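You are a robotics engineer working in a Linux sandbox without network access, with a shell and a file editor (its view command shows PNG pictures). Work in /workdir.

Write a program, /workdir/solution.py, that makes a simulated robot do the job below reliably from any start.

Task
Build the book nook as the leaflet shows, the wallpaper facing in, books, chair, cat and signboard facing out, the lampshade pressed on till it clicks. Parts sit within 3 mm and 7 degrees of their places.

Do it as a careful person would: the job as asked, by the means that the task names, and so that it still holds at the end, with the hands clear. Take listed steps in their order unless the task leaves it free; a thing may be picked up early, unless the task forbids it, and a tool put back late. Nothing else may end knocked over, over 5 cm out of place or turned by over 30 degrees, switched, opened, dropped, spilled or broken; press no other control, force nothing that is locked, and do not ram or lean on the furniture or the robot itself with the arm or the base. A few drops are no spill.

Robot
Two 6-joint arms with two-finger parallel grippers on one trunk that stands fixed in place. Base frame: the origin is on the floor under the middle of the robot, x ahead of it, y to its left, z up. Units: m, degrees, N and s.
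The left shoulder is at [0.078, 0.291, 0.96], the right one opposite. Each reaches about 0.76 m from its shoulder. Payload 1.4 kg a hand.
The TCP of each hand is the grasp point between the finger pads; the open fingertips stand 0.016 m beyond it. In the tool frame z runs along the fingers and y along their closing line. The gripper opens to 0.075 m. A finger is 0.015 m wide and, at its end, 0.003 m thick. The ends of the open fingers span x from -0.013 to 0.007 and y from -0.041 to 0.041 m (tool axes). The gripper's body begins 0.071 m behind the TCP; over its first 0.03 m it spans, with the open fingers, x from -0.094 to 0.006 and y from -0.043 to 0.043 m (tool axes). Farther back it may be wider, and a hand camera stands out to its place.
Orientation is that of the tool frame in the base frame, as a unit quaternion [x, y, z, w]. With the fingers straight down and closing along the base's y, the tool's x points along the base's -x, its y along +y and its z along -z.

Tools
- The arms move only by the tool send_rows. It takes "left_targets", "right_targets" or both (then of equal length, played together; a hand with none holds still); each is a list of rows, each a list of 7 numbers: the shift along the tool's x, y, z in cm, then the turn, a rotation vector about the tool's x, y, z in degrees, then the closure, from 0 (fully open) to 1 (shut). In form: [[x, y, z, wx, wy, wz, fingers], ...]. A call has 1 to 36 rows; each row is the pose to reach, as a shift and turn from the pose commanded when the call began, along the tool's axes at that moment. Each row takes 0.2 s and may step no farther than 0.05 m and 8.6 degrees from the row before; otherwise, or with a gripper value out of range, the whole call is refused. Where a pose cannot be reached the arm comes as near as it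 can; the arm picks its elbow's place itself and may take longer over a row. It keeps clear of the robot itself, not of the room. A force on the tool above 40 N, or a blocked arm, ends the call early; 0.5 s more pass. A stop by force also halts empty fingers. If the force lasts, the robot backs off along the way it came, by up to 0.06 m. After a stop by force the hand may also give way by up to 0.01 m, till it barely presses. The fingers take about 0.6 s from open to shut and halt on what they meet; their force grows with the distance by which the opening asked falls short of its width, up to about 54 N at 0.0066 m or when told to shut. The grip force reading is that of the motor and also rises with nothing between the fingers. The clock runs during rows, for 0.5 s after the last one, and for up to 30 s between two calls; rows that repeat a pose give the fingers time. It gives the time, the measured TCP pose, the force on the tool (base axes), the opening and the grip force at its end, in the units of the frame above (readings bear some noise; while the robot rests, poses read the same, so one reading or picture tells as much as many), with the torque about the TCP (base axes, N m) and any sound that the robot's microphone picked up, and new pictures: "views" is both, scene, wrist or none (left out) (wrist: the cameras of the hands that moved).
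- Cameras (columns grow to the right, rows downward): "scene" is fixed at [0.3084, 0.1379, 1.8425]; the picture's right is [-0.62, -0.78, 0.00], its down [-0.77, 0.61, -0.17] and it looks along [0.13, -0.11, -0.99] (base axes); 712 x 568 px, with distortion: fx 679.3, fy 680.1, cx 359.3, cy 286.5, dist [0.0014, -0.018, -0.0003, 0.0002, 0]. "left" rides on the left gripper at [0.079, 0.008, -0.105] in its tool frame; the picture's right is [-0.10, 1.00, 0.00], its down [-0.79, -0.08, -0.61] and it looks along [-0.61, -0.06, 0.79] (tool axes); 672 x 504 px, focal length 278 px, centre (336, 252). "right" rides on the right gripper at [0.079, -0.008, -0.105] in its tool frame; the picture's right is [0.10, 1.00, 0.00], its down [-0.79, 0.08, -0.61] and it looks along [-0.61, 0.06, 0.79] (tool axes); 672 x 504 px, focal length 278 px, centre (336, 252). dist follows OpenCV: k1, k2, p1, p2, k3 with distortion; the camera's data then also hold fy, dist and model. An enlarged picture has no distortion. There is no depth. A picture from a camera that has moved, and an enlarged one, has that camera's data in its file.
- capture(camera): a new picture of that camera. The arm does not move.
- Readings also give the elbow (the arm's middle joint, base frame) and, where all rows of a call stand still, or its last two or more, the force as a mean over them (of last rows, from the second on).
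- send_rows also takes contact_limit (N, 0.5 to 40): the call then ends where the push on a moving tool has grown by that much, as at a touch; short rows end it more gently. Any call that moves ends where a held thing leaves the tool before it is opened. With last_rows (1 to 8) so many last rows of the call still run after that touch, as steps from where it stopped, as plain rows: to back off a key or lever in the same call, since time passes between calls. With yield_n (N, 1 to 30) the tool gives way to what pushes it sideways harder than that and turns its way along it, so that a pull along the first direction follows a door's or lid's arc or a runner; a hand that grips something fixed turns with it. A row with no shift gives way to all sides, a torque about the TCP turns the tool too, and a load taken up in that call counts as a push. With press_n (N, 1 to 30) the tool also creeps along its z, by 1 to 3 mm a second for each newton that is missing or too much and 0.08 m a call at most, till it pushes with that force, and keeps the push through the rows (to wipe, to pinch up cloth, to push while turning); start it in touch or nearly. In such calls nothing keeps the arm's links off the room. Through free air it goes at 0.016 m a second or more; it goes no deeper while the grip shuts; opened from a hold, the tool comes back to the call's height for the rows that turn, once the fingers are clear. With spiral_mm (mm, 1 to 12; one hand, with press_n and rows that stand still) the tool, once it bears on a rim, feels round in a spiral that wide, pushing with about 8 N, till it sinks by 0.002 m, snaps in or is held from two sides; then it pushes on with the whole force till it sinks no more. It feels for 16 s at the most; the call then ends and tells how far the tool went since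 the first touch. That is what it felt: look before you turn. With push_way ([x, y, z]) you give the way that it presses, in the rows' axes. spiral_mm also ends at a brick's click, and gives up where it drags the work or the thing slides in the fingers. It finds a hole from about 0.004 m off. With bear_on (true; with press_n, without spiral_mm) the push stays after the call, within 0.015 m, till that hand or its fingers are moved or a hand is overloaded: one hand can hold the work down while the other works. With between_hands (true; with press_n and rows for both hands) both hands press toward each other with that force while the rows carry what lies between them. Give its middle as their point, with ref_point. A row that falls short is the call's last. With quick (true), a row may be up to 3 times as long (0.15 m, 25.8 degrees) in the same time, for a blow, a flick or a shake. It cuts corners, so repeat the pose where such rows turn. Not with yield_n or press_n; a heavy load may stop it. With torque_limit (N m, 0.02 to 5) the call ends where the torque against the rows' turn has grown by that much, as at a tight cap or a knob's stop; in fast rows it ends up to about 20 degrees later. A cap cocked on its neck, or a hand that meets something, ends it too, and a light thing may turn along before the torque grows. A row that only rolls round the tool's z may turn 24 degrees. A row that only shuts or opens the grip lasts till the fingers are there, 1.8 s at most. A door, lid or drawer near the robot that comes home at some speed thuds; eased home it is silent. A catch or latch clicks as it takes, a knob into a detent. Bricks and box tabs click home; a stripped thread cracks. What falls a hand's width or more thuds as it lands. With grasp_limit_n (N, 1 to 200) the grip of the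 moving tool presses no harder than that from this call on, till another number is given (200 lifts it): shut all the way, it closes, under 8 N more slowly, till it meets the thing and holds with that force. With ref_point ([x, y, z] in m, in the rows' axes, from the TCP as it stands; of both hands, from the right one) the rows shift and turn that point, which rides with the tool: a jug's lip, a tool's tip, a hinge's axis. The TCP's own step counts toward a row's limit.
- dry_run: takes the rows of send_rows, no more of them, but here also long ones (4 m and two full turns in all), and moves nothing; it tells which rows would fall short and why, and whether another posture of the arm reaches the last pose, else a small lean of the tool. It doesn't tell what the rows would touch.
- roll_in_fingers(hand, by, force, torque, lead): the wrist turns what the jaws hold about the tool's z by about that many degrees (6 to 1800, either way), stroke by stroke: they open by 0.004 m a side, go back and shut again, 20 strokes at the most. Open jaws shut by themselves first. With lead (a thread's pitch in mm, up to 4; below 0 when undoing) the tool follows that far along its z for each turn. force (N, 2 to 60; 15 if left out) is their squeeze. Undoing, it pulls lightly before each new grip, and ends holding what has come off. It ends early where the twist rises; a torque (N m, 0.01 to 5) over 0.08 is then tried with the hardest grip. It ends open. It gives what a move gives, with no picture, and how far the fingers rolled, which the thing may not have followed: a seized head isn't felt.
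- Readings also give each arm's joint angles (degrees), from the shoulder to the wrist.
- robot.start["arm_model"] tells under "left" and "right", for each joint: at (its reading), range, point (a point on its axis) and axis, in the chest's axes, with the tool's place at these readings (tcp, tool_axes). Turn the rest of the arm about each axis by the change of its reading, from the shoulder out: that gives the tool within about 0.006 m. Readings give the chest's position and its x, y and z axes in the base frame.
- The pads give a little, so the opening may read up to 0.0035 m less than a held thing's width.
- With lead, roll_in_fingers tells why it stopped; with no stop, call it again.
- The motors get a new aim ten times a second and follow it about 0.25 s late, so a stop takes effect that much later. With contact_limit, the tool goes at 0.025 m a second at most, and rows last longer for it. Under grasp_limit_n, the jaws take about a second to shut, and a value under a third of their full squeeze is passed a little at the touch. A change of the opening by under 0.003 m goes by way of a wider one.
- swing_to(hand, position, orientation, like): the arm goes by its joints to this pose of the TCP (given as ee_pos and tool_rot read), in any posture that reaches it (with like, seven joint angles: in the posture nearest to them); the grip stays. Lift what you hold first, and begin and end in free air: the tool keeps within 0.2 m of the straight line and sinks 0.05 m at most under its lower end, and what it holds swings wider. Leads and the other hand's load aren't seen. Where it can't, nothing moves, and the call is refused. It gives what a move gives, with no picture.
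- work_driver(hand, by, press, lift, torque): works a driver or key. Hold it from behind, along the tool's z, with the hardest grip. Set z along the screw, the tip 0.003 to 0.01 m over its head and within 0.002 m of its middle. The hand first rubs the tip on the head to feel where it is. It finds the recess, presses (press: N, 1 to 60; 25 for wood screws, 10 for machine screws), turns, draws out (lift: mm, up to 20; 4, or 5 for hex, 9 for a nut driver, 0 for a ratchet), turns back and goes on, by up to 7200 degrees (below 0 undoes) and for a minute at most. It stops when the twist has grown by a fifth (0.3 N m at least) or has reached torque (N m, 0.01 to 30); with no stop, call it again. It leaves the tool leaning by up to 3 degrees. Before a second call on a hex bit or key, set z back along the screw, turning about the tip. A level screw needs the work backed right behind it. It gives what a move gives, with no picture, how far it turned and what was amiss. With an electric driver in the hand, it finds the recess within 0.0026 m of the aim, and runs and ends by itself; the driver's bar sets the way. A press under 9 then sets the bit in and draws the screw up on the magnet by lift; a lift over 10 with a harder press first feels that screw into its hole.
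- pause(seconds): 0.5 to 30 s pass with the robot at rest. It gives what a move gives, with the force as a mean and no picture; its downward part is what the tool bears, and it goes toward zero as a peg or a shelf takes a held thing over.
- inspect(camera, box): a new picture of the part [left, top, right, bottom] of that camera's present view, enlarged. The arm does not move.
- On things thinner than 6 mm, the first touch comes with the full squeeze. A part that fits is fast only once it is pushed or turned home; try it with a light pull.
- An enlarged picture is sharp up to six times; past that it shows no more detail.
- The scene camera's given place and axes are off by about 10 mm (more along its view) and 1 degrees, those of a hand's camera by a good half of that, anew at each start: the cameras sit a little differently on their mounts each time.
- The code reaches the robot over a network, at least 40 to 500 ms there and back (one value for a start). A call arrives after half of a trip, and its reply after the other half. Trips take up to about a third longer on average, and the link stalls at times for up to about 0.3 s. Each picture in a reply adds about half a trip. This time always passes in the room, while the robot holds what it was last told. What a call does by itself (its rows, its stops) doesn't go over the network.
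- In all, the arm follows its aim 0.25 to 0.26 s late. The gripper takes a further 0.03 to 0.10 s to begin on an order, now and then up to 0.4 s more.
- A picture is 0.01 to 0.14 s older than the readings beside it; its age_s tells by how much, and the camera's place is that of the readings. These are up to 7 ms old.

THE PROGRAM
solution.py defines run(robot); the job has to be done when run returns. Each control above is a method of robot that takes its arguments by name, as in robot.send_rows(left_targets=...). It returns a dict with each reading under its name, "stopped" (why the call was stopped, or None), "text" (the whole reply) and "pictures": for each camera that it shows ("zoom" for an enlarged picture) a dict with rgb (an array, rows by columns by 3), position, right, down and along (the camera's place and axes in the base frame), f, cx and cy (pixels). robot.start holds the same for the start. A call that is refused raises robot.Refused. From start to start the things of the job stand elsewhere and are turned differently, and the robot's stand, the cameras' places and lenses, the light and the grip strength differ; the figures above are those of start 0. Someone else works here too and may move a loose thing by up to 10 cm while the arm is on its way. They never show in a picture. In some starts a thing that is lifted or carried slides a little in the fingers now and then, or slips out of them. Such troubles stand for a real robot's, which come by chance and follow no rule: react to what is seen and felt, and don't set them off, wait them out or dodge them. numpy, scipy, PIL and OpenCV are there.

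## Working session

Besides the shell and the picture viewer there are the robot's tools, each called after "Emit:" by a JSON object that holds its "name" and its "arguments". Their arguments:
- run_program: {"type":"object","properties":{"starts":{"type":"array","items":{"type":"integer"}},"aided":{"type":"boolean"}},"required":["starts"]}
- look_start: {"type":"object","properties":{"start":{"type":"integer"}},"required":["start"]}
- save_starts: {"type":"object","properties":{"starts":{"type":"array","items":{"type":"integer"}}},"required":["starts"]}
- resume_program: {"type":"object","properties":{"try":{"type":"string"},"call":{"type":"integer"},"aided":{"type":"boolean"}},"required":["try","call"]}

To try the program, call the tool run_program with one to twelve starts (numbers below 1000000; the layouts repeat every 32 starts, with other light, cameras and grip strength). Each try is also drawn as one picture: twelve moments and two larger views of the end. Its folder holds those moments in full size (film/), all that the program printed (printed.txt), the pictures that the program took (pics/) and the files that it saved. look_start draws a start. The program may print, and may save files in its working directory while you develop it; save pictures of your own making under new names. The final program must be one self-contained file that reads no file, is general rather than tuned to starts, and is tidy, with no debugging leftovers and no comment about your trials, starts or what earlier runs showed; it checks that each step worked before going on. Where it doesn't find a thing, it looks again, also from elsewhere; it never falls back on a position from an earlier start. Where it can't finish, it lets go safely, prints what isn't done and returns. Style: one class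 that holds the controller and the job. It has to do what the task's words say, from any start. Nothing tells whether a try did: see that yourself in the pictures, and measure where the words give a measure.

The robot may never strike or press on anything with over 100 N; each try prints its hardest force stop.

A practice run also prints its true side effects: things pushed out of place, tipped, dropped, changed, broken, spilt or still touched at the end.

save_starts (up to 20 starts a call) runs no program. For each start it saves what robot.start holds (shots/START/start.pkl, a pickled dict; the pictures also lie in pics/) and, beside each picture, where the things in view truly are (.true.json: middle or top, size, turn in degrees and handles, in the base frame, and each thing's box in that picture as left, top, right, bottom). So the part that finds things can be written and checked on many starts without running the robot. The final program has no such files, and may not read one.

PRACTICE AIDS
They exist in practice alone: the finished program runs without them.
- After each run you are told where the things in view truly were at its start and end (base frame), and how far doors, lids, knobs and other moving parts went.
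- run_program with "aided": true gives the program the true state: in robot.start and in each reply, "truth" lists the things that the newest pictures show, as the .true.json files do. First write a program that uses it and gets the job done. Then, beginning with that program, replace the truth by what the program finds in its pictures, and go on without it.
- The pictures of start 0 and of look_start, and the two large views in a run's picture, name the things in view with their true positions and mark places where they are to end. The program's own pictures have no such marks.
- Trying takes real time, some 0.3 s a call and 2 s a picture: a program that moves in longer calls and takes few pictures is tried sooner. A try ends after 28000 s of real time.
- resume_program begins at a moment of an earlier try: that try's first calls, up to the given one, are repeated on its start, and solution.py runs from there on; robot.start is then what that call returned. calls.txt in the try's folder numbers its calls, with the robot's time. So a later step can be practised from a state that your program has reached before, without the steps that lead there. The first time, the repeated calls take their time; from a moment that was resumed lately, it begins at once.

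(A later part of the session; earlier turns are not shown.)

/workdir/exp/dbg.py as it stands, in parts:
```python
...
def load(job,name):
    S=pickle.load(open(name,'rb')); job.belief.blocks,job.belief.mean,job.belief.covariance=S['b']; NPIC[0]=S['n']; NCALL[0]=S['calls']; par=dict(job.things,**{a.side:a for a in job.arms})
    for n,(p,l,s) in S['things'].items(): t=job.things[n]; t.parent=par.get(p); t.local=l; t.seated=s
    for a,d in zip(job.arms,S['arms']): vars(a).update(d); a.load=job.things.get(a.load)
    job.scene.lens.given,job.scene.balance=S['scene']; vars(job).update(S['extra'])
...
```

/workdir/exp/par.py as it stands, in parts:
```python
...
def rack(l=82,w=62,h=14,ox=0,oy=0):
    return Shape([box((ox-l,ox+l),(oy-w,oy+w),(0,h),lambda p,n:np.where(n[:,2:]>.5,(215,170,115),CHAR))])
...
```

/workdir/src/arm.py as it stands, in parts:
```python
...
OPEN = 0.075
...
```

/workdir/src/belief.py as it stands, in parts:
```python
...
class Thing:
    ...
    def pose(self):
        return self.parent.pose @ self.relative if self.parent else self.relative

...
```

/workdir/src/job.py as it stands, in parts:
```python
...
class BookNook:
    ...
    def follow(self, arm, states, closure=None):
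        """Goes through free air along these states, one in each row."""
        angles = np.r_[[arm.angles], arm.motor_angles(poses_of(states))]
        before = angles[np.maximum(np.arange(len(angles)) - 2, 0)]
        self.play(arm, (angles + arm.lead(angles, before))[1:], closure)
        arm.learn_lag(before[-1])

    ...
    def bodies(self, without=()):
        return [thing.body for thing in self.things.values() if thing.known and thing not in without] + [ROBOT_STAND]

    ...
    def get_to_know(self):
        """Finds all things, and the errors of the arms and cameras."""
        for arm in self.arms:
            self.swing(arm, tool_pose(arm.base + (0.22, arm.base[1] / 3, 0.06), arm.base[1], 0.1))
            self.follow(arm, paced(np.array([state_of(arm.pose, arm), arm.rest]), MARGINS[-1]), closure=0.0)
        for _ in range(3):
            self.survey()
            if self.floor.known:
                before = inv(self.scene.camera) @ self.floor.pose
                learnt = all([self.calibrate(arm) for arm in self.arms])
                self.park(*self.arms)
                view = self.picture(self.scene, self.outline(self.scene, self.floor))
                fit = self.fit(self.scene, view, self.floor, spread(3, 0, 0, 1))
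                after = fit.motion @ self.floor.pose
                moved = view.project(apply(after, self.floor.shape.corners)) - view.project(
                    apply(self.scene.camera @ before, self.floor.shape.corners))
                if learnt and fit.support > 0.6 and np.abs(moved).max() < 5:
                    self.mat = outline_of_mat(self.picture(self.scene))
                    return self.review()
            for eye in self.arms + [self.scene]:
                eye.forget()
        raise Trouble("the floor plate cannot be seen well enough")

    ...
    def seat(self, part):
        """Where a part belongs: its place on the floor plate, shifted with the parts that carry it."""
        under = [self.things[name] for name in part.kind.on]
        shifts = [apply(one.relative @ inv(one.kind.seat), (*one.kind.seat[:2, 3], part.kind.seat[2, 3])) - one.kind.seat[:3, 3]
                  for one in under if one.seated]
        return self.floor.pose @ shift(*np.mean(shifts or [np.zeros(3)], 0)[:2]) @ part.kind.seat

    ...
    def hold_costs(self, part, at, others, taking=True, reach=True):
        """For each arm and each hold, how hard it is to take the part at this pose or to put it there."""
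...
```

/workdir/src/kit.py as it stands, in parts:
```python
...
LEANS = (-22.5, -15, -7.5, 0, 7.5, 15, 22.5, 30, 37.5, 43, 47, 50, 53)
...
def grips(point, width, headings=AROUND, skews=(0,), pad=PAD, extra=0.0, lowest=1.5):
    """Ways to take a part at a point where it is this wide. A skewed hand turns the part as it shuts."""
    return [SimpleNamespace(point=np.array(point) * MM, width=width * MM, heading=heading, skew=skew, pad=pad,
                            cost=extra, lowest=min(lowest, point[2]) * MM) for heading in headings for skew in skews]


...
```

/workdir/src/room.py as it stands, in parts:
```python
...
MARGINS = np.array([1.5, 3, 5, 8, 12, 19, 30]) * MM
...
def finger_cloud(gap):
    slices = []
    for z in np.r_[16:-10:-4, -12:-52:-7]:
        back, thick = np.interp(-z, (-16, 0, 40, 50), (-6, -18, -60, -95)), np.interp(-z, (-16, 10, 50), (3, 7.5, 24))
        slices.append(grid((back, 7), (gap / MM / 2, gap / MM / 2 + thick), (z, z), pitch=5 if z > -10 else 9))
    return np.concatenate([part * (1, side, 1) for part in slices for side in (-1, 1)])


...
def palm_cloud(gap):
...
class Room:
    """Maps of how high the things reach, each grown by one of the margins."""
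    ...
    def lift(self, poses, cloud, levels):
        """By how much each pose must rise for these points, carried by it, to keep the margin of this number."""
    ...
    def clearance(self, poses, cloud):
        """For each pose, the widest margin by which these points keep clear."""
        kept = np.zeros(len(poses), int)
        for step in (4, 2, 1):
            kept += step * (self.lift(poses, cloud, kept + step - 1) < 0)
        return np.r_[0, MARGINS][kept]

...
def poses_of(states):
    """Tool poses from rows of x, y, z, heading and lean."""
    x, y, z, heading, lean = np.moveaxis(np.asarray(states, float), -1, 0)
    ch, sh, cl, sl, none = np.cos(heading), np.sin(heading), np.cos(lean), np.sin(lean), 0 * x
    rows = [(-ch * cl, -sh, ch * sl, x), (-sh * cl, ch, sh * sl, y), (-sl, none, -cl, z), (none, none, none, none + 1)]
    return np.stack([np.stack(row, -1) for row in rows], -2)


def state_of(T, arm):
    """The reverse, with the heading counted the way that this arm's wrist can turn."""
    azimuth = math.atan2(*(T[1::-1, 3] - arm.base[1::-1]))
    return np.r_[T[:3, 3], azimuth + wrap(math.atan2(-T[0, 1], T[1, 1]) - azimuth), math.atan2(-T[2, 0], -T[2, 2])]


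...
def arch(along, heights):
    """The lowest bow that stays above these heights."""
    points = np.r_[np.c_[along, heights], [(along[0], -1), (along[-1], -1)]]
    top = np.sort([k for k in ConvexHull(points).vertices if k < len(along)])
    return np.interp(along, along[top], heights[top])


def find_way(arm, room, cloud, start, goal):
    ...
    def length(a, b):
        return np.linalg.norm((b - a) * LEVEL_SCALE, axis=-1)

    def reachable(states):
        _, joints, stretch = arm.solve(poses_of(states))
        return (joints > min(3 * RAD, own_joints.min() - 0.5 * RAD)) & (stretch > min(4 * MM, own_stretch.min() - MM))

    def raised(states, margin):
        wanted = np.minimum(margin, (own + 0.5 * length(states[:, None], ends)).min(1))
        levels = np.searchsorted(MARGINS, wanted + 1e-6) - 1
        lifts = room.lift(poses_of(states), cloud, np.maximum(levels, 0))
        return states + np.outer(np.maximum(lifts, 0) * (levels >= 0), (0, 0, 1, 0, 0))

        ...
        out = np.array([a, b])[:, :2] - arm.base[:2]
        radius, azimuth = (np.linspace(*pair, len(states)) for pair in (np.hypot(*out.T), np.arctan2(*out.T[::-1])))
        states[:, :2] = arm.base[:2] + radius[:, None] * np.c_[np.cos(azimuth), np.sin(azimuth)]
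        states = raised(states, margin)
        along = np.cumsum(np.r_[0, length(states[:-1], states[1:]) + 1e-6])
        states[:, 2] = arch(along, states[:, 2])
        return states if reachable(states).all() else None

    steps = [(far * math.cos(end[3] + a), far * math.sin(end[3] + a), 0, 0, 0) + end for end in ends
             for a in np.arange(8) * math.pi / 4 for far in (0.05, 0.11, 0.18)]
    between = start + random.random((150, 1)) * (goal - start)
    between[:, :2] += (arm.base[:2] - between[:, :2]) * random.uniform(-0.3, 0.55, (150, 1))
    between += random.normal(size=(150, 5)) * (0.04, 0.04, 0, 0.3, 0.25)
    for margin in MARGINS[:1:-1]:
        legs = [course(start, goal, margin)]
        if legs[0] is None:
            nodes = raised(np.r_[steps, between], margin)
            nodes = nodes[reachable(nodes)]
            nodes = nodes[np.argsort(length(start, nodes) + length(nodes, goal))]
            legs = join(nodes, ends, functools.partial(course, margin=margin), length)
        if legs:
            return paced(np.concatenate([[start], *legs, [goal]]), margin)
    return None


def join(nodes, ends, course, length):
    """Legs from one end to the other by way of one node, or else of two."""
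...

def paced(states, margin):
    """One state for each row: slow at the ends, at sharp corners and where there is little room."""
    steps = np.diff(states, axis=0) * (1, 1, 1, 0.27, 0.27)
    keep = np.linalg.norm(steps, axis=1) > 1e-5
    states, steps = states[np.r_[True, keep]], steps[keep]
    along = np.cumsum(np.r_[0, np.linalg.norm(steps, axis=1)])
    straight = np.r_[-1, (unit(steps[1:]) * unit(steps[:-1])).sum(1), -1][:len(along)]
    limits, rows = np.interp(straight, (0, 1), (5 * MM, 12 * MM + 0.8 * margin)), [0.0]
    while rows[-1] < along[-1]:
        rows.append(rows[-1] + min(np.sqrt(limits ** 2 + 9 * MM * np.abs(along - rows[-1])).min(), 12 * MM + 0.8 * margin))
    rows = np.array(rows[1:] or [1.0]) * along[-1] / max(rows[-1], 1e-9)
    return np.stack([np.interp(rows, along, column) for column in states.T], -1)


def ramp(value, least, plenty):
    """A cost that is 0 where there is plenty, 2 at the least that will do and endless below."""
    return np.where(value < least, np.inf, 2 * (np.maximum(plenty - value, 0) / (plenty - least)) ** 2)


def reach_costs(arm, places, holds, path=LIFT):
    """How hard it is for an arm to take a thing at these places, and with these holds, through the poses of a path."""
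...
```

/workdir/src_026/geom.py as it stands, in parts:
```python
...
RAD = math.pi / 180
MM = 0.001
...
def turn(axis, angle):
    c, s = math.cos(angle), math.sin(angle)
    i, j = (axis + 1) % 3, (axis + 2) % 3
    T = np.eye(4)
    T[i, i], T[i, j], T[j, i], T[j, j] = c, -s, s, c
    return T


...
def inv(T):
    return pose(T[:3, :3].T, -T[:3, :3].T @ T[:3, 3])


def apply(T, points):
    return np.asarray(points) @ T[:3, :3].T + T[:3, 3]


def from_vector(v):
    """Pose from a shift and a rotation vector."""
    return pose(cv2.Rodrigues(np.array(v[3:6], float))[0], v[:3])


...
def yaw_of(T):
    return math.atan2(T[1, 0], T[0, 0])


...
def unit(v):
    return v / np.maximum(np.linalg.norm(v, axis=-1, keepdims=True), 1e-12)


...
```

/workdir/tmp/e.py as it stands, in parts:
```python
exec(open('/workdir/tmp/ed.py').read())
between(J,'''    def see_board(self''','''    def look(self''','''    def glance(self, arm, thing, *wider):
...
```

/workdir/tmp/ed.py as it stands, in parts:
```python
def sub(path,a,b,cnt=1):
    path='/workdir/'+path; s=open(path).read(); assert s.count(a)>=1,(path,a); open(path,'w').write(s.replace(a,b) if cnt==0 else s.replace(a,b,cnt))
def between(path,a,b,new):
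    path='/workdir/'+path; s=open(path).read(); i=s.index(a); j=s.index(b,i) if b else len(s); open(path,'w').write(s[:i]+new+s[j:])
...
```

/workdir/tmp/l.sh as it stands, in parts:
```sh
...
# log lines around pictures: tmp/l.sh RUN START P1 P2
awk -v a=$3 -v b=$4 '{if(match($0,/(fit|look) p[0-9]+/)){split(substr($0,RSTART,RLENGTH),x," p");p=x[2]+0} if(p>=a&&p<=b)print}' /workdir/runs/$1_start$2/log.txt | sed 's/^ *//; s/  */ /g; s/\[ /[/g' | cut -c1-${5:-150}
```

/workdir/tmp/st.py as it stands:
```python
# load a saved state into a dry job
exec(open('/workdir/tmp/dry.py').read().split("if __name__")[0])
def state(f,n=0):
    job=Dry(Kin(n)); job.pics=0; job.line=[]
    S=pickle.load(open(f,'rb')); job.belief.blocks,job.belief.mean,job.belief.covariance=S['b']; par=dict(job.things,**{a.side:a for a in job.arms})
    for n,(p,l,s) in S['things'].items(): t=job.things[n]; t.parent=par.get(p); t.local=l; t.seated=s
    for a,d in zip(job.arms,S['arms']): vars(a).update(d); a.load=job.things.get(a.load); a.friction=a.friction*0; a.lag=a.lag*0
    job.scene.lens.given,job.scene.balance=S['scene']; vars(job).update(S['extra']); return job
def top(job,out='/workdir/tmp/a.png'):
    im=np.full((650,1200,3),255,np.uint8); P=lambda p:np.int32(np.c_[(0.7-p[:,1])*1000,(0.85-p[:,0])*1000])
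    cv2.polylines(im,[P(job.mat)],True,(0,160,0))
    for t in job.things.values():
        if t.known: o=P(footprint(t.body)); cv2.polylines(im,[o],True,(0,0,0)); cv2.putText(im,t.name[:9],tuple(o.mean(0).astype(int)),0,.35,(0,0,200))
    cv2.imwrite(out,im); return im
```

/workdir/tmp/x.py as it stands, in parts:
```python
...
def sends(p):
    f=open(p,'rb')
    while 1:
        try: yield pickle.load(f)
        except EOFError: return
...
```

View /workdir/tmp/a.png

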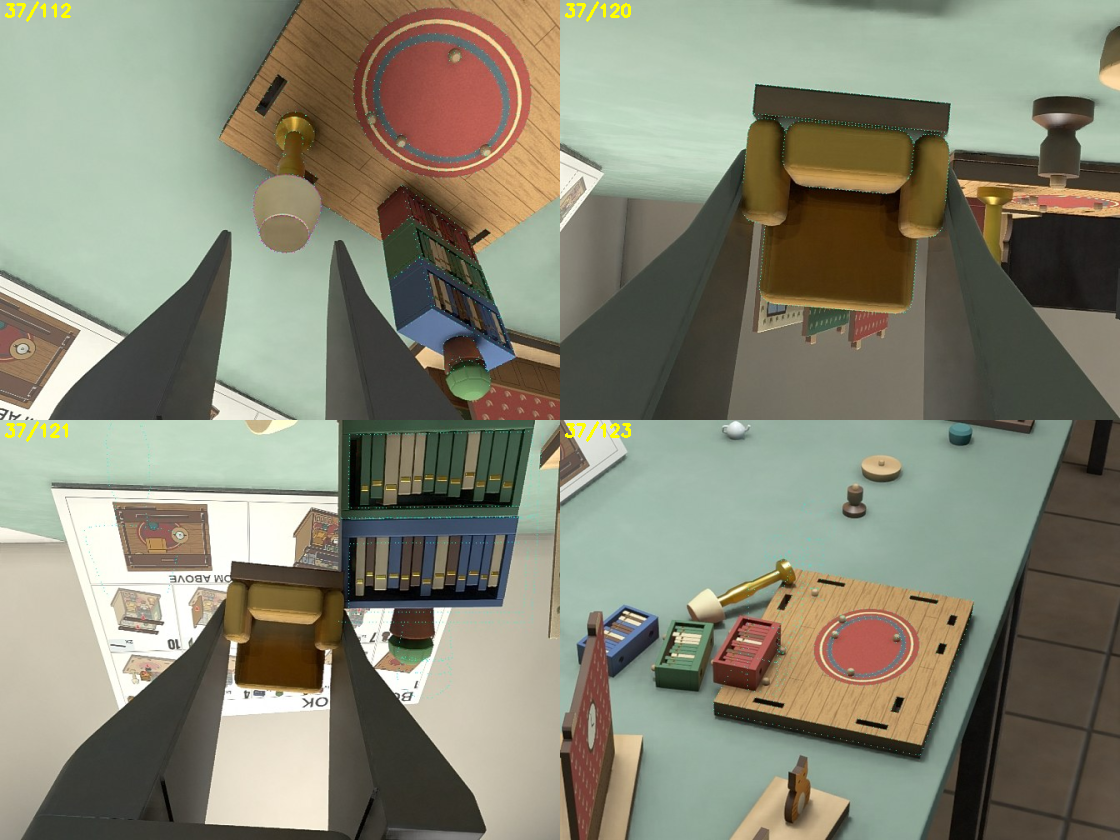

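```bash
cd /workdir; python3 tmp/q2.py 027_start37 286 297; sed -n '289,298p' runs/027_start37/calls.txt | cut -c1-250; cat tmp/q2.py
```

```text
286 go 8 q [ -9.1  61.1  69.1  62.6 -50.8 -98.6] aim-q [ 0.4  0.8  0.1 -0.   0.2  0.5] F [3.8, -2.3, 0.7]
288 go 4 q [ -8.8  61.1  69.1  62.7 -50.8 -98.2] aim-q [ 0.3  0.8 -0.7  0.5 -0.6  0.1] F [-0.7, -1.0, 0.7]
289 take 1 q [ -8.7  61.3  68.7  63.  -50.8 -98.1] aim-q [ 0.2  0.6 -0.3  0.2 -0.5  0.1] F [-1.0, -0.3, 1.2]
290 go 5 q [ -8.9  59.   67.2  67.1 -50.8 -98.2] aim-q [ 0.1 -1.3  0.  -0.2 -0.1  0.1] F [1.9, -0.7, -2.4]
292 follow 23 q [ 48.8  29.9 112.6  -7.   38.3  42.4] aim-q [ 1.2  3.9  1.7  6.2 -5.7  0.3] F [0.3, -5.4, 11.7]
294 go 6 q [ 48.5  27.2 111.3  -2.4  38.3  42.8] aim-q [ 0.1 -1.  -0.6  0.4 -0.4 -0.2] F [0.2, -0.8, -3.1]
295 follow 35 q [-94.4  -1.   95.5  84.8  -2.    4.7] aim-q [-0.3  0.5 -0.9  0.4 -0.2 -0.2] F [1.3, 4.2, -2.8]
289 627.4 s send_rows
290 629.0 s send_rows
291 629.2 s inspect
292 634.9 s send_rows
293 635.0 s inspect
294 637.9 s send_rows
295 645.7 s send_rows
296 645.8 s inspect
297 648.4 s inspect
298 651.1 s inspect
import pickle,sys,numpy as np
np.set_printoptions(precision=1,suppress=True,linewidth=200)
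f=open(f'/workdir/runs/{sys.argv[1]}/sends.pkl','rb')
while 1:
    try: d=pickle.load(f)
    except EOFError: break
    if int(sys.argv[2])<=d['call']<=int(sys.argv[3]): print(d['call'],d['by'],len(d['aims']),'q',np.degrees(d['q']),'aim-q',np.degrees(d['aims'][-1]-d['q']),'F',d['F'])
```

```bash
cd /workdir; cat tmp/dry.py | head -70; cat tmp/pkg.sh; ls runs/027_start37/*.pkl | tr '\n' ' '
```

```text
# kinematic dry run of the plan with perfect sight
exec(open('/workdir/tmp/new.py').read())
class Kin:
    class Refused(Exception): pass
    def __init__(s,n): s.start=pickle.load(open(f'/workdir/shots/{n if os.path.exists(f"/workdir/shots/{n}") else 0}/start.pkl','rb')); s.t=0
Arm.bend=lambda *a:np.zeros(6); Arm.learn_lag=lambda *a:None
class Dry(BookNook):
    def send(s,arm,aims,closure=None):
        arm.closure=arm.closure if closure is None else closure
        arm.aim=aims[-1]; arm.angles=arm.solve(arm.aim)[0]; arm.snapped=arm.load is not None and arm.load.name=='lampshade' and abs(arm.load.pose[2,3]-.817)<.002; s.robot.t+=.2*len(aims)+.7
        arm.gap=max(OPEN*(1-arm.closure),getattr(arm,'width',0) if arm.closure==1 else 0)
    def picture(s,*a,**k): s.pics+=1
    def outline(s,*a): pass
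    def see(s,*a,**k): return True
    def take(s,arm,thing,k):
        g=thing.kind.grips[k]; arm.width=g.width; c=s.hold_costs(thing,thing.pose,s.bodies([thing]))[s.arms.index(arm),k]
        s.line.append(f'{thing.name[:8]} {arm.side[0]} l{LEANS[k%len(LEANS)]:.0f} c{c:.1f}'+(f' sk{g.skew}' if g.skew else '')); super().take(arm,thing,k)
    def square_up(s,arm,thing,grip):
        g=SimpleNamespace(**dict(vars(grip),skew=0)); super().square_up(arm,thing,g)
    def mount(s,arm,part):
        at=s.seat(part)@part.kind.turns; at=at[s.easiest(arm,at)]; tool=at@inv(part.relative)
        s.line[-1]+=f'+{reach_costs(arm,at[None],inv(part.relative),part.kind.way_in)[0]:.1f}+{room_costs(arm,tool[None],np.array([arm.gap+.008]),s.bodies([part]))[0][0]:.1f}'; super().mount(arm,part)
    def set_down(s,arm,spots,c): s.line[-1]+=f' STOW{spots[0,:2,3]}'; super().set_down(arm,spots,c)
    def slide(s,b,h,goal): a=b.pose; super().slide(b,h,goal); s.line[-1]+=f' SLIDE{a[:2,3]}{yaw_of(a)/RAD:.0f}>{goal[:2,3]}{yaw_of(goal)/RAD:.0f} d{drag_costs(a,[goal])[0]:.1f}'
def layout(n):
    fs=sorted(glob.glob(f'/workdir/runs/*_start{n}/end.pkl'))
    for f in fs[::-1]:
        L=pickle.load(open(f,'rb'))['layout']
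        if len(L['poses'])==23 and 'get_to_know ok' in open(f[:-7]+'log.txt').read(): return L
    L=pickle.load(open(f'/workdir/tmp/lay{n}.pkl','rb')); return L
def setup(n,L):
    job=Dry(Kin(n)); job.pics=0; job.line=[]; job.mat=L['mat']
    for name,T in L['poses'].items():
        if name in RACKED: r,x,y=RACKED[name]; job.things[name].put(job.things[r],shift(x*MM,y*MM),spread(1,1,1,1))
        else: job.things[name].put(None,upright(*T[:2,3],TABLE_Z-job.things[name].shape.low[2],yaw_of(T)),spread(1,1,1,1))
    for arm in job.arms: arm.friction*=0; job.send(arm,[poses_of(arm.rest)])
    return job
def dry(n,L):
    job=setup(n,L); t0=time.time()
    try:
        for _ in range(60):
            if all(p.seated for p in job.parts): break
            job.step()
        r='ok'
    except Trouble as e: r='FAIL '+str(e)
    return job,f'{n} {r} sim {job.robot.t:.0f}s pics {job.pics} cpu {time.time()-t0:.0f}s'
if __name__=='__main__':
    for n in map(int,sys.argv[1:]):
        job,r=dry(n,layout(n)); print(r,'\n   ',' | '.join(l for l in job.line if os.environ.get('ALL') or any(w in l for w in('SLIDE','STOW','window','picture','clock','bea','front'))),flush=True)
#!/bin/bash
# run a python script over numbers on two cores
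s=$1; shift; echo "$@" | tr ' ' '\n' | OMP_NUM_THREADS=1 OPENBLAS_NUM_THREADS=1 xargs -P2 -n1 python3 $s
runs/027_start37/end.pkl runs/027_start37/fits.pkl runs/027_start37/last.pkl runs/027_start37/s0051.pkl runs/027_start37/s0053.pkl runs/027_start37/s0059.pkl runs/027_start37/s0062.pkl runs/027_start37/s0064.pkl runs/027_start37/s0066.pkl runs/027_start37/s0068.pkl runs/027_start37/s0084.pkl runs/027_start37/s0100.pkl runs/027_start37/s0127.pkl runs/027_start37/s0160.pkl runs/027_start37/s0177.pkl runs/027_start37/s0201.pkl runs/027_start37/s0222.pkl runs/027_start37/s0243.pkl runs/027_start37/s0268.pkl runs/027_start37/s0283.pkl runs/027_start37/s0381.pkl runs/027_start37/sends.pkl 
```

```bash
cd /workdir; cat > tmp/q6.py <<'E'
exec(open('/workdir/tmp/st.py').read())
job=state('runs/027_start37/s0283.pkl'); arm=job.arms[1]
f=open('runs/027_start37/sends.pkl','rb')
while 1:
    d=pickle.load(f)
    if d['call']==292: break
np.set_printoptions(precision=1,suppress=True,linewidth=200)
chair=job.things['armchair']
rel=inv(turn(1,math.pi)); 
Rel=turn(1,math.pi)@from_vector(np.array([-12.9,-.1,-23.1,-38.5,39.1,-83.7])/[1e3,1e3,1e3,1/RAD,1/RAD,1/RAD])
cl=dict(f=finger_cloud(.037),p=palm_cloud(.037),c=apply(Rel,chair.kind.cloud))
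for q in [d['q0']]+list(d['aims'])+[d['q']]:
    arm.angles=q; T=arm.pose
    r=[]
    for n in('lampshade','lamp stand','pot plant','blue shelf','floor'):
        room=Room([job.things[n].body]); r.append(min(room.clearance(T[None],c)[0] for c in cl.values())*1e3)
    print(np.degrees(q),state_of(T,arm)*[1e3,1e3,1e3,1/RAD,1/RAD],r)
E
python3 tmp/q6.py
```

```text
[ -8.9  58.4  68.1  66.4 -50.8 -97.8] [ 518.3 -265.9  789.6   89.8   49.9] [np.float64(30.0), np.float64(30.0), np.float64(30.0), np.float64(30.0), np.float64(30.0)]
[ -8.2  55.8  70.7  63.6 -51.7 -95.9] [ 520.9 -258.6  800.1   89.1   50.3] [np.float64(30.0), np.float64(30.0), np.float64(30.0), np.float64(30.0), np.float64(30.0)]
[ -7.6  54.1  73.4  60.4 -51.9 -93. ] [ 520.4 -254.2  802.7   87.8   50.4] [np.float64(30.0), np.float64(30.0), np.float64(30.0), np.float64(30.0), np.float64(30.0)]
[ -6.9  51.6  77.1  55.9 -52.  -88.7] [ 519.5 -247.7  806.3   85.8   50.4] [np.float64(30.0), np.float64(30.0), np.float64(30.0), np.float64(30.0), np.float64(30.0)]
[ -5.8  48.5  81.8  49.9 -52.  -83. ] [ 518.1 -239.   811.    83.2   50.4] [np.float64(30.0), np.float64(30.0), np.float64(30.0), np.float64(30.0), np.float64(30.0)]
[ -4.3  44.8  87.2  42.6 -50.6 -75.7] [ 516.3 -230.6  815.2   79.9   49.4] [np.float64(30.0), np.float64(30.0), np.float64(30.0), np.float64(30.0), np.float64(30.0)]
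[ -2.5  40.7  93.2  34.2 -49.4 -67.1] [ 513.8 -217.6  822.4   75.9   49.5] [np.float64(30.0), np.float64(30.0), np.float64(30.0), np.float64(30.0), np.float64(30.0)]
[ -0.1  36.4  99.4  25.2 -47.3 -57.4] [ 510.4 -202.4  830.8   71.2   49.5] [np.float64(30.0), np.float64(30.0), np.float64(30.0), np.float64(30.0), np.float64(30.0)]
[  2.9  32.  105.4  16.4 -43.7 -46.9] [ 505.9 -185.   840.5   65.9   49.6] [np.float64(30.0), np.float64(30.0), np.float64(30.0), np.float64(30.0), np.float64(30.0)]
[  6.4  27.7 110.7   8.7 -38.7 -36.4] [ 500.1 -165.9  851.3   60.    49.7] [np.float64(30.0), np.float64(30.0), np.float64(30.0), np.float64(30.0), np.float64(30.0)]
[ 10.3  24.  114.6   3.2 -32.7 -27.1] [ 493.4 -147.1  862.1   54.    49.7] [np.float64(30.0), np.float64(30.0), np.float64(30.0), np.float64(30.0), np.float64(30.0)]
[ 14.5  20.7 117.4  -0.1 -25.9 -18.6] [ 485.9 -128.6  872.9   48.1   49.8] [np.float64(30.0), np.float64(30.0), np.float64(30.0), np.float64(30.0), np.float64(30.0)]
[ 18.9  17.9 119.   -1.6 -18.5 -10.9] [ 477.6 -110.5  883.6   42.2   49.8] [np.float64(30.0), np.float64(30.0), np.float64(30.0), np.float64(30.0), np.float64(30.0)]
[ 23.5  15.7 119.5  -1.5 -10.8  -3.6] [468.5 -92.8 894.4  36.3  49.8] [np.float64(30.0), np.float64(30.0), np.float64(30.0), np.float64(30.0), np.float64(30.0)]
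[ 28.3  14.4 119.4  -0.2  -2.8   3.6] [457.6 -75.8 900.8  30.3  49.4] [np.float64(30.0), np.float64(30.0), np.float64(30.0), np.float64(30.0), np.float64(30.0)]
[ 33.2  14.6 118.3   0.6   5.5  11. ] [449.3 -56.4 904.8  24.1  49.8] [np.float64(30.0), np.float64(30.0), np.float64(30.0), np.float64(30.0), np.float64(30.0)]
[ 38.   17.2 116.8   2.9  13.5  18.7] [436.  -40.4 890.7  17.9  47.9] [np.float64(19.0), np.float64(30.0), np.float64(30.0), np.float64(30.0), np.float64(30.0)]
[ 42.3  19.3 115.3   4.9  20.6  26.2] [424.4 -24.9 883.1  12.2  47.8] [np.float64(19.0), np.float64(30.0), np.float64(30.0), np.float64(19.0), np.float64(30.0)]
[ 45.8  21.7 113.4   7.4  26.2  33.2] [414.  -12.1 874.6   7.3  47.7] [np.float64(12.0), np.float64(19.0), np.float64(30.0), np.float64(12.0), np.float64(30.0)]
[ 47.3  24.8 113.7   5.7  28.6  36.5] [409.   -6.5 855.5   5.   47.7] [np.float64(0.0), np.float64(12.0), np.float64(19.0), np.float64(12.0), np.float64(30.0)]
[ 48.4  28.  114.9   2.8  30.2  38.8] [404.   -4.5 832.1   3.5  47.5] [np.float64(3.0), np.float64(12.0), np.float64(19.0), np.float64(12.0), np.float64(30.0)]
[ 49.1  30.7 115.    0.9  31.3  40.7] [401.3  -1.8 815.8   2.3  47.5] [np.float64(5.0), np.float64(12.0), np.float64(19.0), np.float64(12.0), np.float64(19.0)]
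[ 49.7  32.7 114.9  -0.2  32.1  42. ] [399.6   0.5 804.6   1.5  47.5] [np.float64(8.0), np.float64(12.0), np.float64(19.0), np.float64(8.0), np.float64(12.0)]
[ 50.   33.8 114.3  -0.8  32.6  42.7] [400.7   4.1 801.    1.1  47.9] [np.float64(12.0), np.float64(12.0), np.float64(12.0), np.float64(5.0), np.float64(12.0)]
[ 48.8  29.9 112.6  -7.   38.3  42.4] [440.4  13.1 859.1  -3.1  58.6] [np.float64(12.0), np.float64(19.0), np.float64(5.0), np.float64(0.0), np.float64(30.0)]
```

```bash
cd /workdir; for s in 34 42; do grep "> slide\|TROUBLE\|> take.*wall" runs/027_start$s/log.txt | sed 's/^ *//; s/  */ /g; s/\[ /[/g' | cut -c1-150 | uniq | head -24; ls runs/027_start$s/s0*.pkl | tail -4; done; cat tmp/why.py; cat tmp/stress.py; cat tmp/new.py
```

```text
> slide wall rack [621.1 299.8 754.7 -72.3] [621.1 329.8 754.7 2.7] t158 c62 cpu72
> take left clock wall lean 37.5 head 0 skew 0 [581.1 287.2 754.7 -72.3] t158 c62 cpu73
> slide wall rack [622.5 313.3 755. 0.6] [621.1 329.8 754.7 2.7] t235 c93 cpu89
> take left clock wall lean 30 head 0 skew 0 [623.2 271.8 755. 0.7] t235 c93 cpu89
> slide wall rack [622. 314.4 755. 0.7] [621.1 329.8 754.7 2.7] t254 c105 cpu94
> take left clock wall lean 30 head 0 skew 0 [622.9 273. 755. 0.8] t254 c105 cpu94
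> slide floor [549.9 89.8 754.9 -90.6] [430. 95. 755. -0.7] t327 c145 cpu105
> take left window wall lean 30 head 0 skew 0 [621.2 354.4 755.1 0.9] t938 c470 cpu186
> slide wall rack [621.9 312. 754.7 0.7] [621.9 282. 754.7 -59.3] t982 c494 cpu195
> take left clock wall lean 37.5 head 0 skew 0 [622.8 270.4 754.8 0.9] t982 c494 cpu195
!! TROUBLE the picture wall is out of reach t1024 c521 p204
!! TROUBLE the picture wall is out of reach t1036 c524 p205
!! TROUBLE the picture wall is out of reach t1036 c525 p206
!! TROUBLE the picture wall is out of reach t1036 c526 p207
!! TROUBLE the picture wall is out of reach t1036 c527 p208
!! TROUBLE the picture wall is out of reach t1036 c528 p209
!! TROUBLE the picture wall is out of reach t1036 c529 p210
!! TROUBLE the picture wall is out of reach t1036 c530 p211
!! TROUBLE the picture wall is out of reach t1036 c531 p212
runs/027_start34/s0528.pkl
runs/027_start34/s0529.pkl
runs/027_start34/s0530.pkl
runs/027_start34/s0531.pkl
> slide wall rack [555.9 237. 755. -94.1] [575.9 207. 755. -154.1] t196 c67 cpu86
> take left clock wall lean 15 head 180 skew 0 [514. 239.9 755. -94.1] t196 c67 cpu86
> slide floor [502.1 16. 755. -90.1] [390. -5. 755.2 -118.1] t311 c123 cpu106
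!! TROUBLE the cat does not go into its seat t1106 c559 p213
!! TROUBLE the cat does not go into its seat t1284 c634 p236
!! TROUBLE the cat does not go into its seat t1462 c708 p260
!! TROUBLE the cat does not go into its seat t1634 c777 p282
!! TROUBLE the cat does not go into its seat t1818 c856 p306
!! TROUBLE the cat does not go into its seat t2004 c937 p331
> slide wall rack [574.8 214.1 755.1 -152.6] [574.8 184.1 755.1 -152.6] t2150 c999 cpu362
> take left clock wall lean 22.5 head 180 skew 0 [555.3 251.3 755.1 -152.6] t2150 c999 cpu362
> take right window wall lean 53 head 180 skew 0 [592.8 175.2 755.1 -151.8] t2177 c1014 cpu368
!! TROUBLE the picture wall is out of reach t2221 c1034 p363
!! TROUBLE the picture wall is out of reach t2233 c1038 p364
!! TROUBLE the picture wall is out of reach t2233 c1039 p365
!! TROUBLE the picture wall is out of reach t2233 c1040 p366
!! TROUBLE the picture wall is out of reach t2233 c1041 p367
!! TROUBLE the picture wall is out of reach t2233 c1042 p368
!! TROUBLE the picture wall is out of reach t2233 c1043 p369
!! TROUBLE the picture wall is out of reach t2233 c1044 p370
!! TROUBLE the picture wall is out of reach t2233 c1045 p371
runs/027_start42/s0781.pkl
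runs/027_start42/s0860.pkl
runs/027_start42/s0941.pkl
runs/027_start42/s0999.pkl
src=open('/workdir/tmp/dry.py').read(); exec(src[:src.index("if __name__")])
n=int(sys.argv[1]); job,r=dry(n,layout(n)); print(r)
w=next(p for p in job.parts if not p.seated); k=w.kind
print('rack',job.rack.pose[:2,3],yaw_of(job.rack.pose)/RAD,w.name,w.pose[:2,3],yaw_of(w.pose)/RAD,'floor',job.floor.pose[:2,3],yaw_of(job.floor.pose)/RAD,'mat xmin',job.mat[:,0].min())
t=job.hold_costs(w,w.pose,job.bodies([w])); p=job.hold_costs(w,job.seat(w),job.bodies([w]),False)
tr=np.array([reach_costs(a,w.pose,k.holds) for a in job.arms]); pr=np.array([reach_costs(a,job.seat(w),k.holds,k.way_in) for a in job.arms])
print(' '*22,LEANS)
f=lambda v:' '.join('   .' if x==np.inf else f'{x:4.1f}' for x in v)
for s in(0,1):
  for i in range(0,len(k.holds),len(LEANS)):
    sl=slice(i,i+len(LEANS))
    if k.grips[i].skew==0 and np.isfinite(tr[s]).any():
        for nm,T in(('reach take',tr),('take',t),('reach put',pr),('put',p)):
            if np.isfinite(T[s,sl]).any(): print(s,f'{k.grips[i].point[0]*1e3:3.0f} {k.grips[i].heading:3d} {nm:11s}',f(T[s,sl]))
src=open('/workdir/tmp/dry.py').read(); exec(src[:src.index("if __name__")])
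BASES=[int(x) for x in os.environ.get('BASES','32 33 34 35 36 38 40 41 43').split()]
KINDS={k.name:k for k in kit()}
def synth(seed):
    r=np.random.default_rng(seed); n=BASES[seed%len(BASES)]; L=layout(n); P={k:v.copy() for k,v in L['poses'].items() if k not in RACKED}
    def free(name,T):
        o=footprint(Body(KINDS[name].shape,T))
        return inside(L['mat'],o).min()>.004 and all(distance_between(o,footprint(Body(KINDS[m].shape,P[m])))>.014 for m in P if m!=name)
    def jig(name,d,a,flip):
        for _ in range(60):
            T=shift(*r.uniform(-d,d,2))@P[name]@turn(2,(flip+r.uniform(-a,a))*RAD)
            if free(name,T): P[name]=T; return
    jig('floor',.015,20,r.choice([0,0,0,90,180,270])); jig('wall rack',.02,18,r.choice([0,0,180])); jig('small rack',.01,6,r.choice([0,0,180]))
    for m in P:
        if m.endswith('beam'): jig(m,.01,8,0)
        elif m not in('floor','wall rack','small rack','leaflet'): jig(m,.03,180,0)
    fx=P['floor'][0,3]; S=shift(r.uniform(max(-.02,.465-fx),min(.02,.59-fx)),r.uniform(-.035,.035))
    for m in P:
        if m not in('floor','wall rack','small rack','leaflet') and min(math.dist((S@P[m])[:2,3],(.06,y)) for y in(.3,-.3))>.67: P[m]=shift(-.025)@P[m] if free(m,shift(-.025)@P[m]) else P[m]
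    return n,dict(mat=L['mat']+S[:2,3],poses=dict({k:S@v for k,v in P.items()},**{k:None for k in RACKED}))
if __name__=='__main__':
    for s in map(int,sys.argv[1:]):
        n,L=synth(s); job,r=dry(n,L); hard=[l for l in job.line if any(float(x)>4.5 for x in __import__('re').findall(r'[c+](\d+\.\d|inf)',l))]
        y=lambda m:round(yaw_of(L['poses'][m])/RAD)
        print(f'S{s}',r,y('floor'),y('wall rack'),y('small rack'),'stows',sum('STOW' in l for l in job.line),'slides',sum('SLIDE' in l for l in job.line),' | '.join(l.split(' S')[0] for l in hard),flush=True)
import sys,pickle,time,glob,json,os
for f in ['geom','vision','kit','belief','arm','room','eyes','job']: exec(compile(open(f'/workdir/src/{f}.py').read(),f'/workdir/src/{f}.py','exec'))
sys.path.insert(0,'/workdir/tmp'); from mont import mont
np.set_printoptions(precision=2,suppress=True,linewidth=170)
class Fake:
    def __init__(s,n): s.start=pickle.load(open(f'/workdir/shots/{n}/start.pkl','rb'))
class Scene:
    """offline robot with scene zooms from tiles"""
    def __init__(s,n,run='012'):
        s.D=D=pickle.load(open(f'/workdir/runs/{run}_start{n}/D.pkl','rb')); s.start=D['start']; s.truth=D['start']['truth']; s.calls=0
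        W=D['whole']; h,w=W['rgb'].shape[:2]; s.big=np.zeros((4*h,4*w,3),np.uint8); base=View(W)
        for b,p,_ in D['tiles']:
            v=View(p); xs,ys=np.meshgrid(np.arange(4*b[0],4*b[2]),np.arange(4*b[1],4*b[3]))
            px=v.project(base.eye+base.rays(np.stack([(xs+.5)/4-.5,(ys+.5)/4-.5],-1))).astype(np.float32)
            s.big[ys,xs]=cv2.remap(p['rgb'],px[...,0],px[...,1],cv2.INTER_LINEAR,borderMode=cv2.BORDER_REPLICATE)
    def inspect(s,camera,box):
        s.calls+=1; W=dict(s.D['whole']); h,w=W['rgb'].shape[:2]; k=w/(box[2]-box[0])
        if k>1.01:
            M=np.array([[4/k,0,4*box[0]+2/k-.5],[0,4/k,4*box[1]+2/k-.5]]); src=s.big if k>3 else cv2.GaussianBlur(s.big,(0,0),1.6/k)
            W.update(rgb=cv2.warpAffine(src,M,(w,h),flags=cv2.INTER_CUBIC|cv2.WARP_INVERSE_MAP,borderMode=cv2.BORDER_REPLICATE),f=W['f']*k,cx=(W['cx']-box[0])*k,cy=(W['cy']-box[1])*k)
        return {'pictures':{'zoom':W}}
```

```bash
cd /workdir; cat > tmp/q7.py <<'E'
exec(open('/workdir/tmp/st.py').read())
def table(job):
    w=next(p for p in job.parts if not p.seated); k=w.kind
    print('rack',job.rack.pose[:2,3],round(yaw_of(job.rack.pose)/RAD),w.name,w.pose[:2,3],'floor',job.floor.pose[:2,3],round(yaw_of(job.floor.pose)/RAD),'slides',job.slides)
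    t=job.hold_costs(w,w.pose,job.bodies([w])); p=job.hold_costs(w,job.seat(w),job.bodies([w]),False)
    tr=np.array([reach_costs(a,w.pose,k.holds) for a in job.arms]); pr=np.array([reach_costs(a,job.seat(w),k.holds,k.way_in) for a in job.arms])
    f=lambda v:' '.join('   .' if x==np.inf else f'{x:4.1f}' for x in v)
    print(' '*20,f(LEANS))
    for s in(0,1):
      for i in range(0,len(k.holds),len(LEANS)):
        sl=slice(i,i+len(LEANS))
        if k.grips[i].skew==0 and k.grips[i].point[0]==0:
            for nm,T in(('reach take',tr),('take',t),('reach put',pr),('put',p)):
                if np.isfinite(T[s,sl]).any(): print(s,f'{k.grips[i].point[0]*1e3:3.0f} {k.grips[i].heading:3d} {nm:10s}',f(T[s,sl]))
if __name__=='__main__':
    ims=[]
    for f in sys.argv[1:]:
        job=state(f); table(job); ims.append(top(job)[100:,150:1150])
    cv2.imwrite('/workdir/tmp/a.png',np.vstack(ims))
E
python3 tmp/q7.py runs/027_start34/s0528.pkl runs/027_start42/s1042.pkl
```

```text
rack [0.63 0.29] -58 picture wall [0.63 0.29] floor [0.43 0.1 ] -2 slides 4
                     -22.5 -15.0 -7.5  0.0  7.5 15.0 22.5 30.0 37.5 43.0 47.0 50.0 53.0
0   0   0 reach take    .    .    .    .    .    .    .    .    .  1.0  0.5  0.4  0.4
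0   0   0 take          .    .    .    .    .    .    .    .    .  1.9  1.6  2.5  2.7
0   0   0 reach put   0.7  1.5    .    .    .    .    .    .    .    .    .    .    .
0   0   0 put         1.8  2.0    .    .    .    .    .    .    .    .    .    .    .
0   0 180 reach put   1.4  0.2  0.2  0.2  0.2  0.2  0.3  0.3  0.4  0.4  0.4  0.4  0.4
0   0 180 put         2.4  0.8  0.5  0.3  0.2  0.2  0.4  0.6  0.9  1.3  3.5  4.5  4.7
1   0   0 reach put     .    .    .    .    .  0.3  0.2  0.2  0.2  0.2  0.2  0.2  0.3
1   0   0 put           .    .    .    .    .  0.4  0.2  0.4  0.7  1.1  1.3  2.3  2.5
rack [0.57 0.21] -152 picture wall [0.57 0.21] floor [ 0.39 -0.01] -117 slides 2
                     -22.5 -15.0 -7.5  0.0  7.5 15.0 22.5 30.0 37.5 43.0 47.0 50.0 53.0
0   0   0 reach put     .    .    .  1.5  0.0  0.0  0.0  0.0  0.0  0.0  0.0  0.0  0.0
0   0   0 put           .    .    .  1.6  0.1  0.1  0.1  0.3  0.6  0.9  1.1  2.1  2.3
0   0 180 reach take    .    .    .    .    .    .  0.2  0.2  0.2  0.2  0.3  0.3  0.3
0   0 180 take          .    .    .    .    .    .  0.3  0.5  0.7  1.2  2.4  4.8  3.6
```

View /workdir/tmp/a.png

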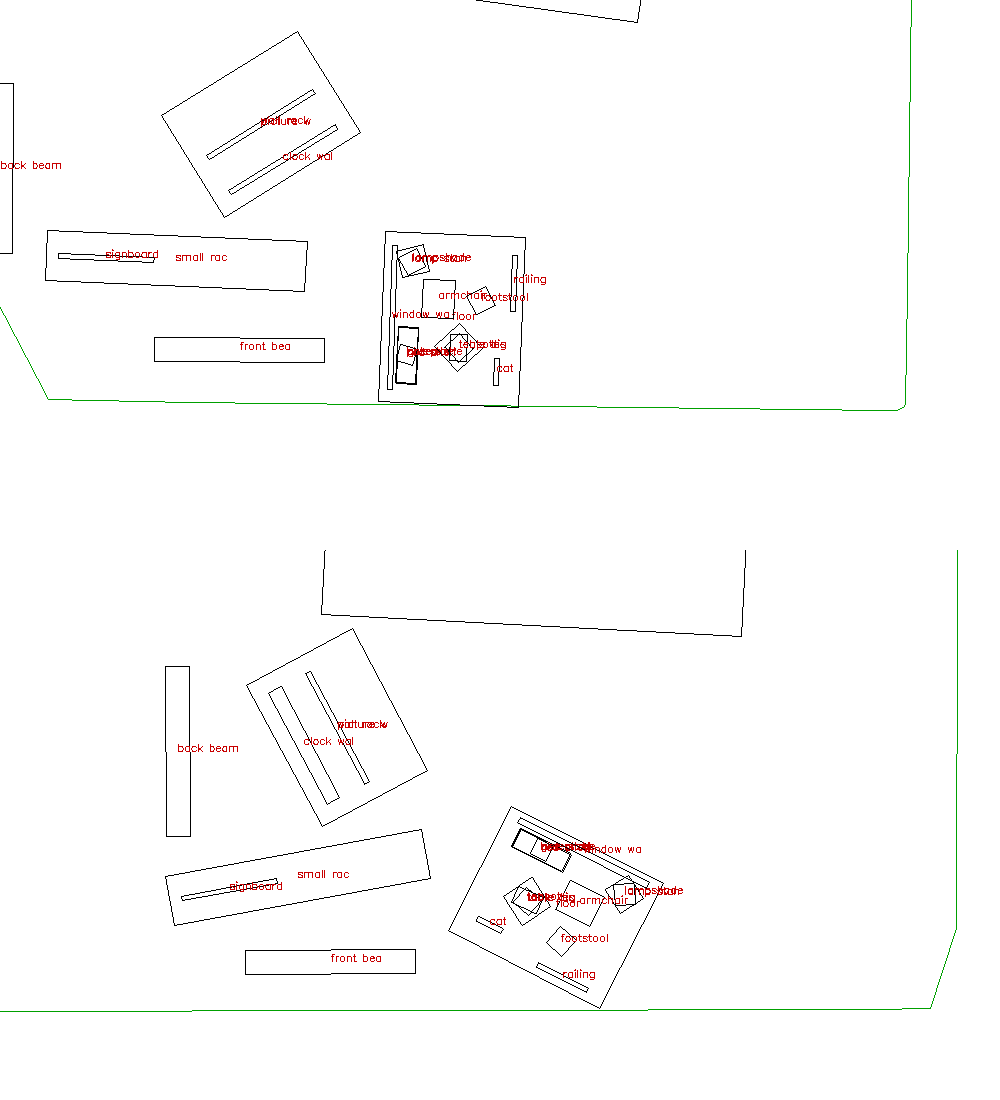

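```bash
cd /workdir; cp -r src src_027; cat tmp/ed.py; head -22 src/geom.py; cat > tmp/e1.py <<'E'
exec(open('/workdir/tmp/ed.py').read())
between(R,'    def raised(states, margin):','    steps = [(far','''    def needed(states, margin):
        wanted = np.minimum(margin, (own + 0.7 * length(states[:, None], ends)).min(1))
        levels = np.searchsorted(MARGINS, wanted + 1e-6) - 1
        return (states[:, 2] + room.lift(poses_of(states), cloud, np.maximum(levels, 0))) * (levels >= 0)

    def course(a, b, margin):
        states = np.linspace(a, b, int(length(a, b) / (0.5 * margin)) + 2)
        out = np.array([a, b])[:, :2] - arm.base[:2]
        radius, azimuth = (np.linspace(*pair, len(states)) for pair in (np.hypot(*out.T), np.arctan2(*out.T[::-1])))
        states[:, :2] = arm.base[:2] + radius[:, None] * np.c_[np.cos(azimuth), np.sin(azimuth)]
        along = np.cumsum(np.r_[0, length(states[:-1], states[1:]) + 1e-6])
        states[:, 2] = arch(along, np.maximum(states[:, 2], ndimage.maximum_filter1d(needed(states, margin), 3)))
        return states if reachable(states).all() else None

''')
sub(R,'''            nodes = raised(np.r_[steps, between], margin)
''','''            nodes = np.r_[steps, between]
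            nodes[:, 2] = np.maximum(nodes[:, 2], needed(nodes, margin))
''')
sub(R,"return paced(np.concatenate([[start], *legs, [goal]]), margin)","return paced(np.concatenate([[start], *legs, [goal]]), room, cloud)")
between(R,'def paced(states, margin):','def ramp(','''def paced(states, room, cloud):
    """One state for each row: slow at the ends, at sharp corners and where there is little room."""
    steps = np.diff(states, axis=0) * (1, 1, 1, 0.27, 0.27)
    keep = np.linalg.norm(steps, axis=1) > 1e-5
    states, steps = states[np.r_[True, keep]], steps[keep]
    along = np.cumsum(np.r_[0, np.linalg.norm(steps, axis=1)])
    straight = np.r_[-1, (unit(steps[1:]) * unit(steps[:-1])).sum(1), -1][:len(along)]

    def at(places):
        return np.stack([np.interp(places, along, column) for column in states.T], -1)

    places, rows = np.r_[along, np.arange(0, along[-1], 8 * MM)], [0.0]
    limits = 5 * MM + room.clearance(poses_of(at(places)), cloud)
    limits[:len(along)] *= np.maximum(straight, 5 * MM / limits[:len(along)])
    while rows[-1] < along[-1]:
        rows.append(rows[-1] + np.sqrt(limits ** 2 + 8 * MM * np.abs(places - rows[-1])).min())
    return at(np.array(rows[1:] or [1.0]) * along[-1] / max(rows[-1], 1e-9))


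''')
sub(J,"self.follow(arm, paced(np.array([state_of(arm.pose, arm), arm.rest]), MARGINS[-1]), closure=0.0)","self.follow(arm, paced(np.array([state_of(arm.pose, arm), arm.rest]), Room([]), finger_cloud(OPEN)), closure=0.0)")
E
python3 tmp/e1.py; grep -n "^import\|^from" src/*.py
```

```text
def sub(path,a,b,cnt=1):
    path='/workdir/'+path; s=open(path).read(); assert s.count(a)>=1,(path,a); open(path,'w').write(s.replace(a,b) if cnt==0 else s.replace(a,b,cnt))
def between(path,a,b,new):
    path='/workdir/'+path; s=open(path).read(); i=s.index(a); j=s.index(b,i) if b else len(s); open(path,'w').write(s[:i]+new+s[j:])
J,A,R,K,Y,V,B='src/job.py','src/arm.py','src/room.py','src/kit.py','src/eyes.py','src/vision.py','src/belief.py'
import functools
import itertools
import math
from types import SimpleNamespace

import cv2
import numpy as np
from scipy.spatial import ConvexHull
from scipy.spatial.transform import Rotation

RAD = math.pi / 180
MM = 0.001
UP = np.array([0.0, 0.0, 1.0])


def pose(rotation=None, position=(0, 0, 0)):
    T = np.eye(4)
    if rotation is not None:
        T[:3, :3] = rotation
    T[:3, 3] = position
    return T

src/geom.py:1:import functools
src/geom.py:2:import itertools
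src/geom.py:3:import math
src/geom.py:4:from types import SimpleNamespace
src/geom.py:6:import cv2
src/geom.py:7:import numpy as np
src/geom.py:8:from scipy.spatial import ConvexHull
src/geom.py:9:from scipy.spatial.transform import Rotation
```

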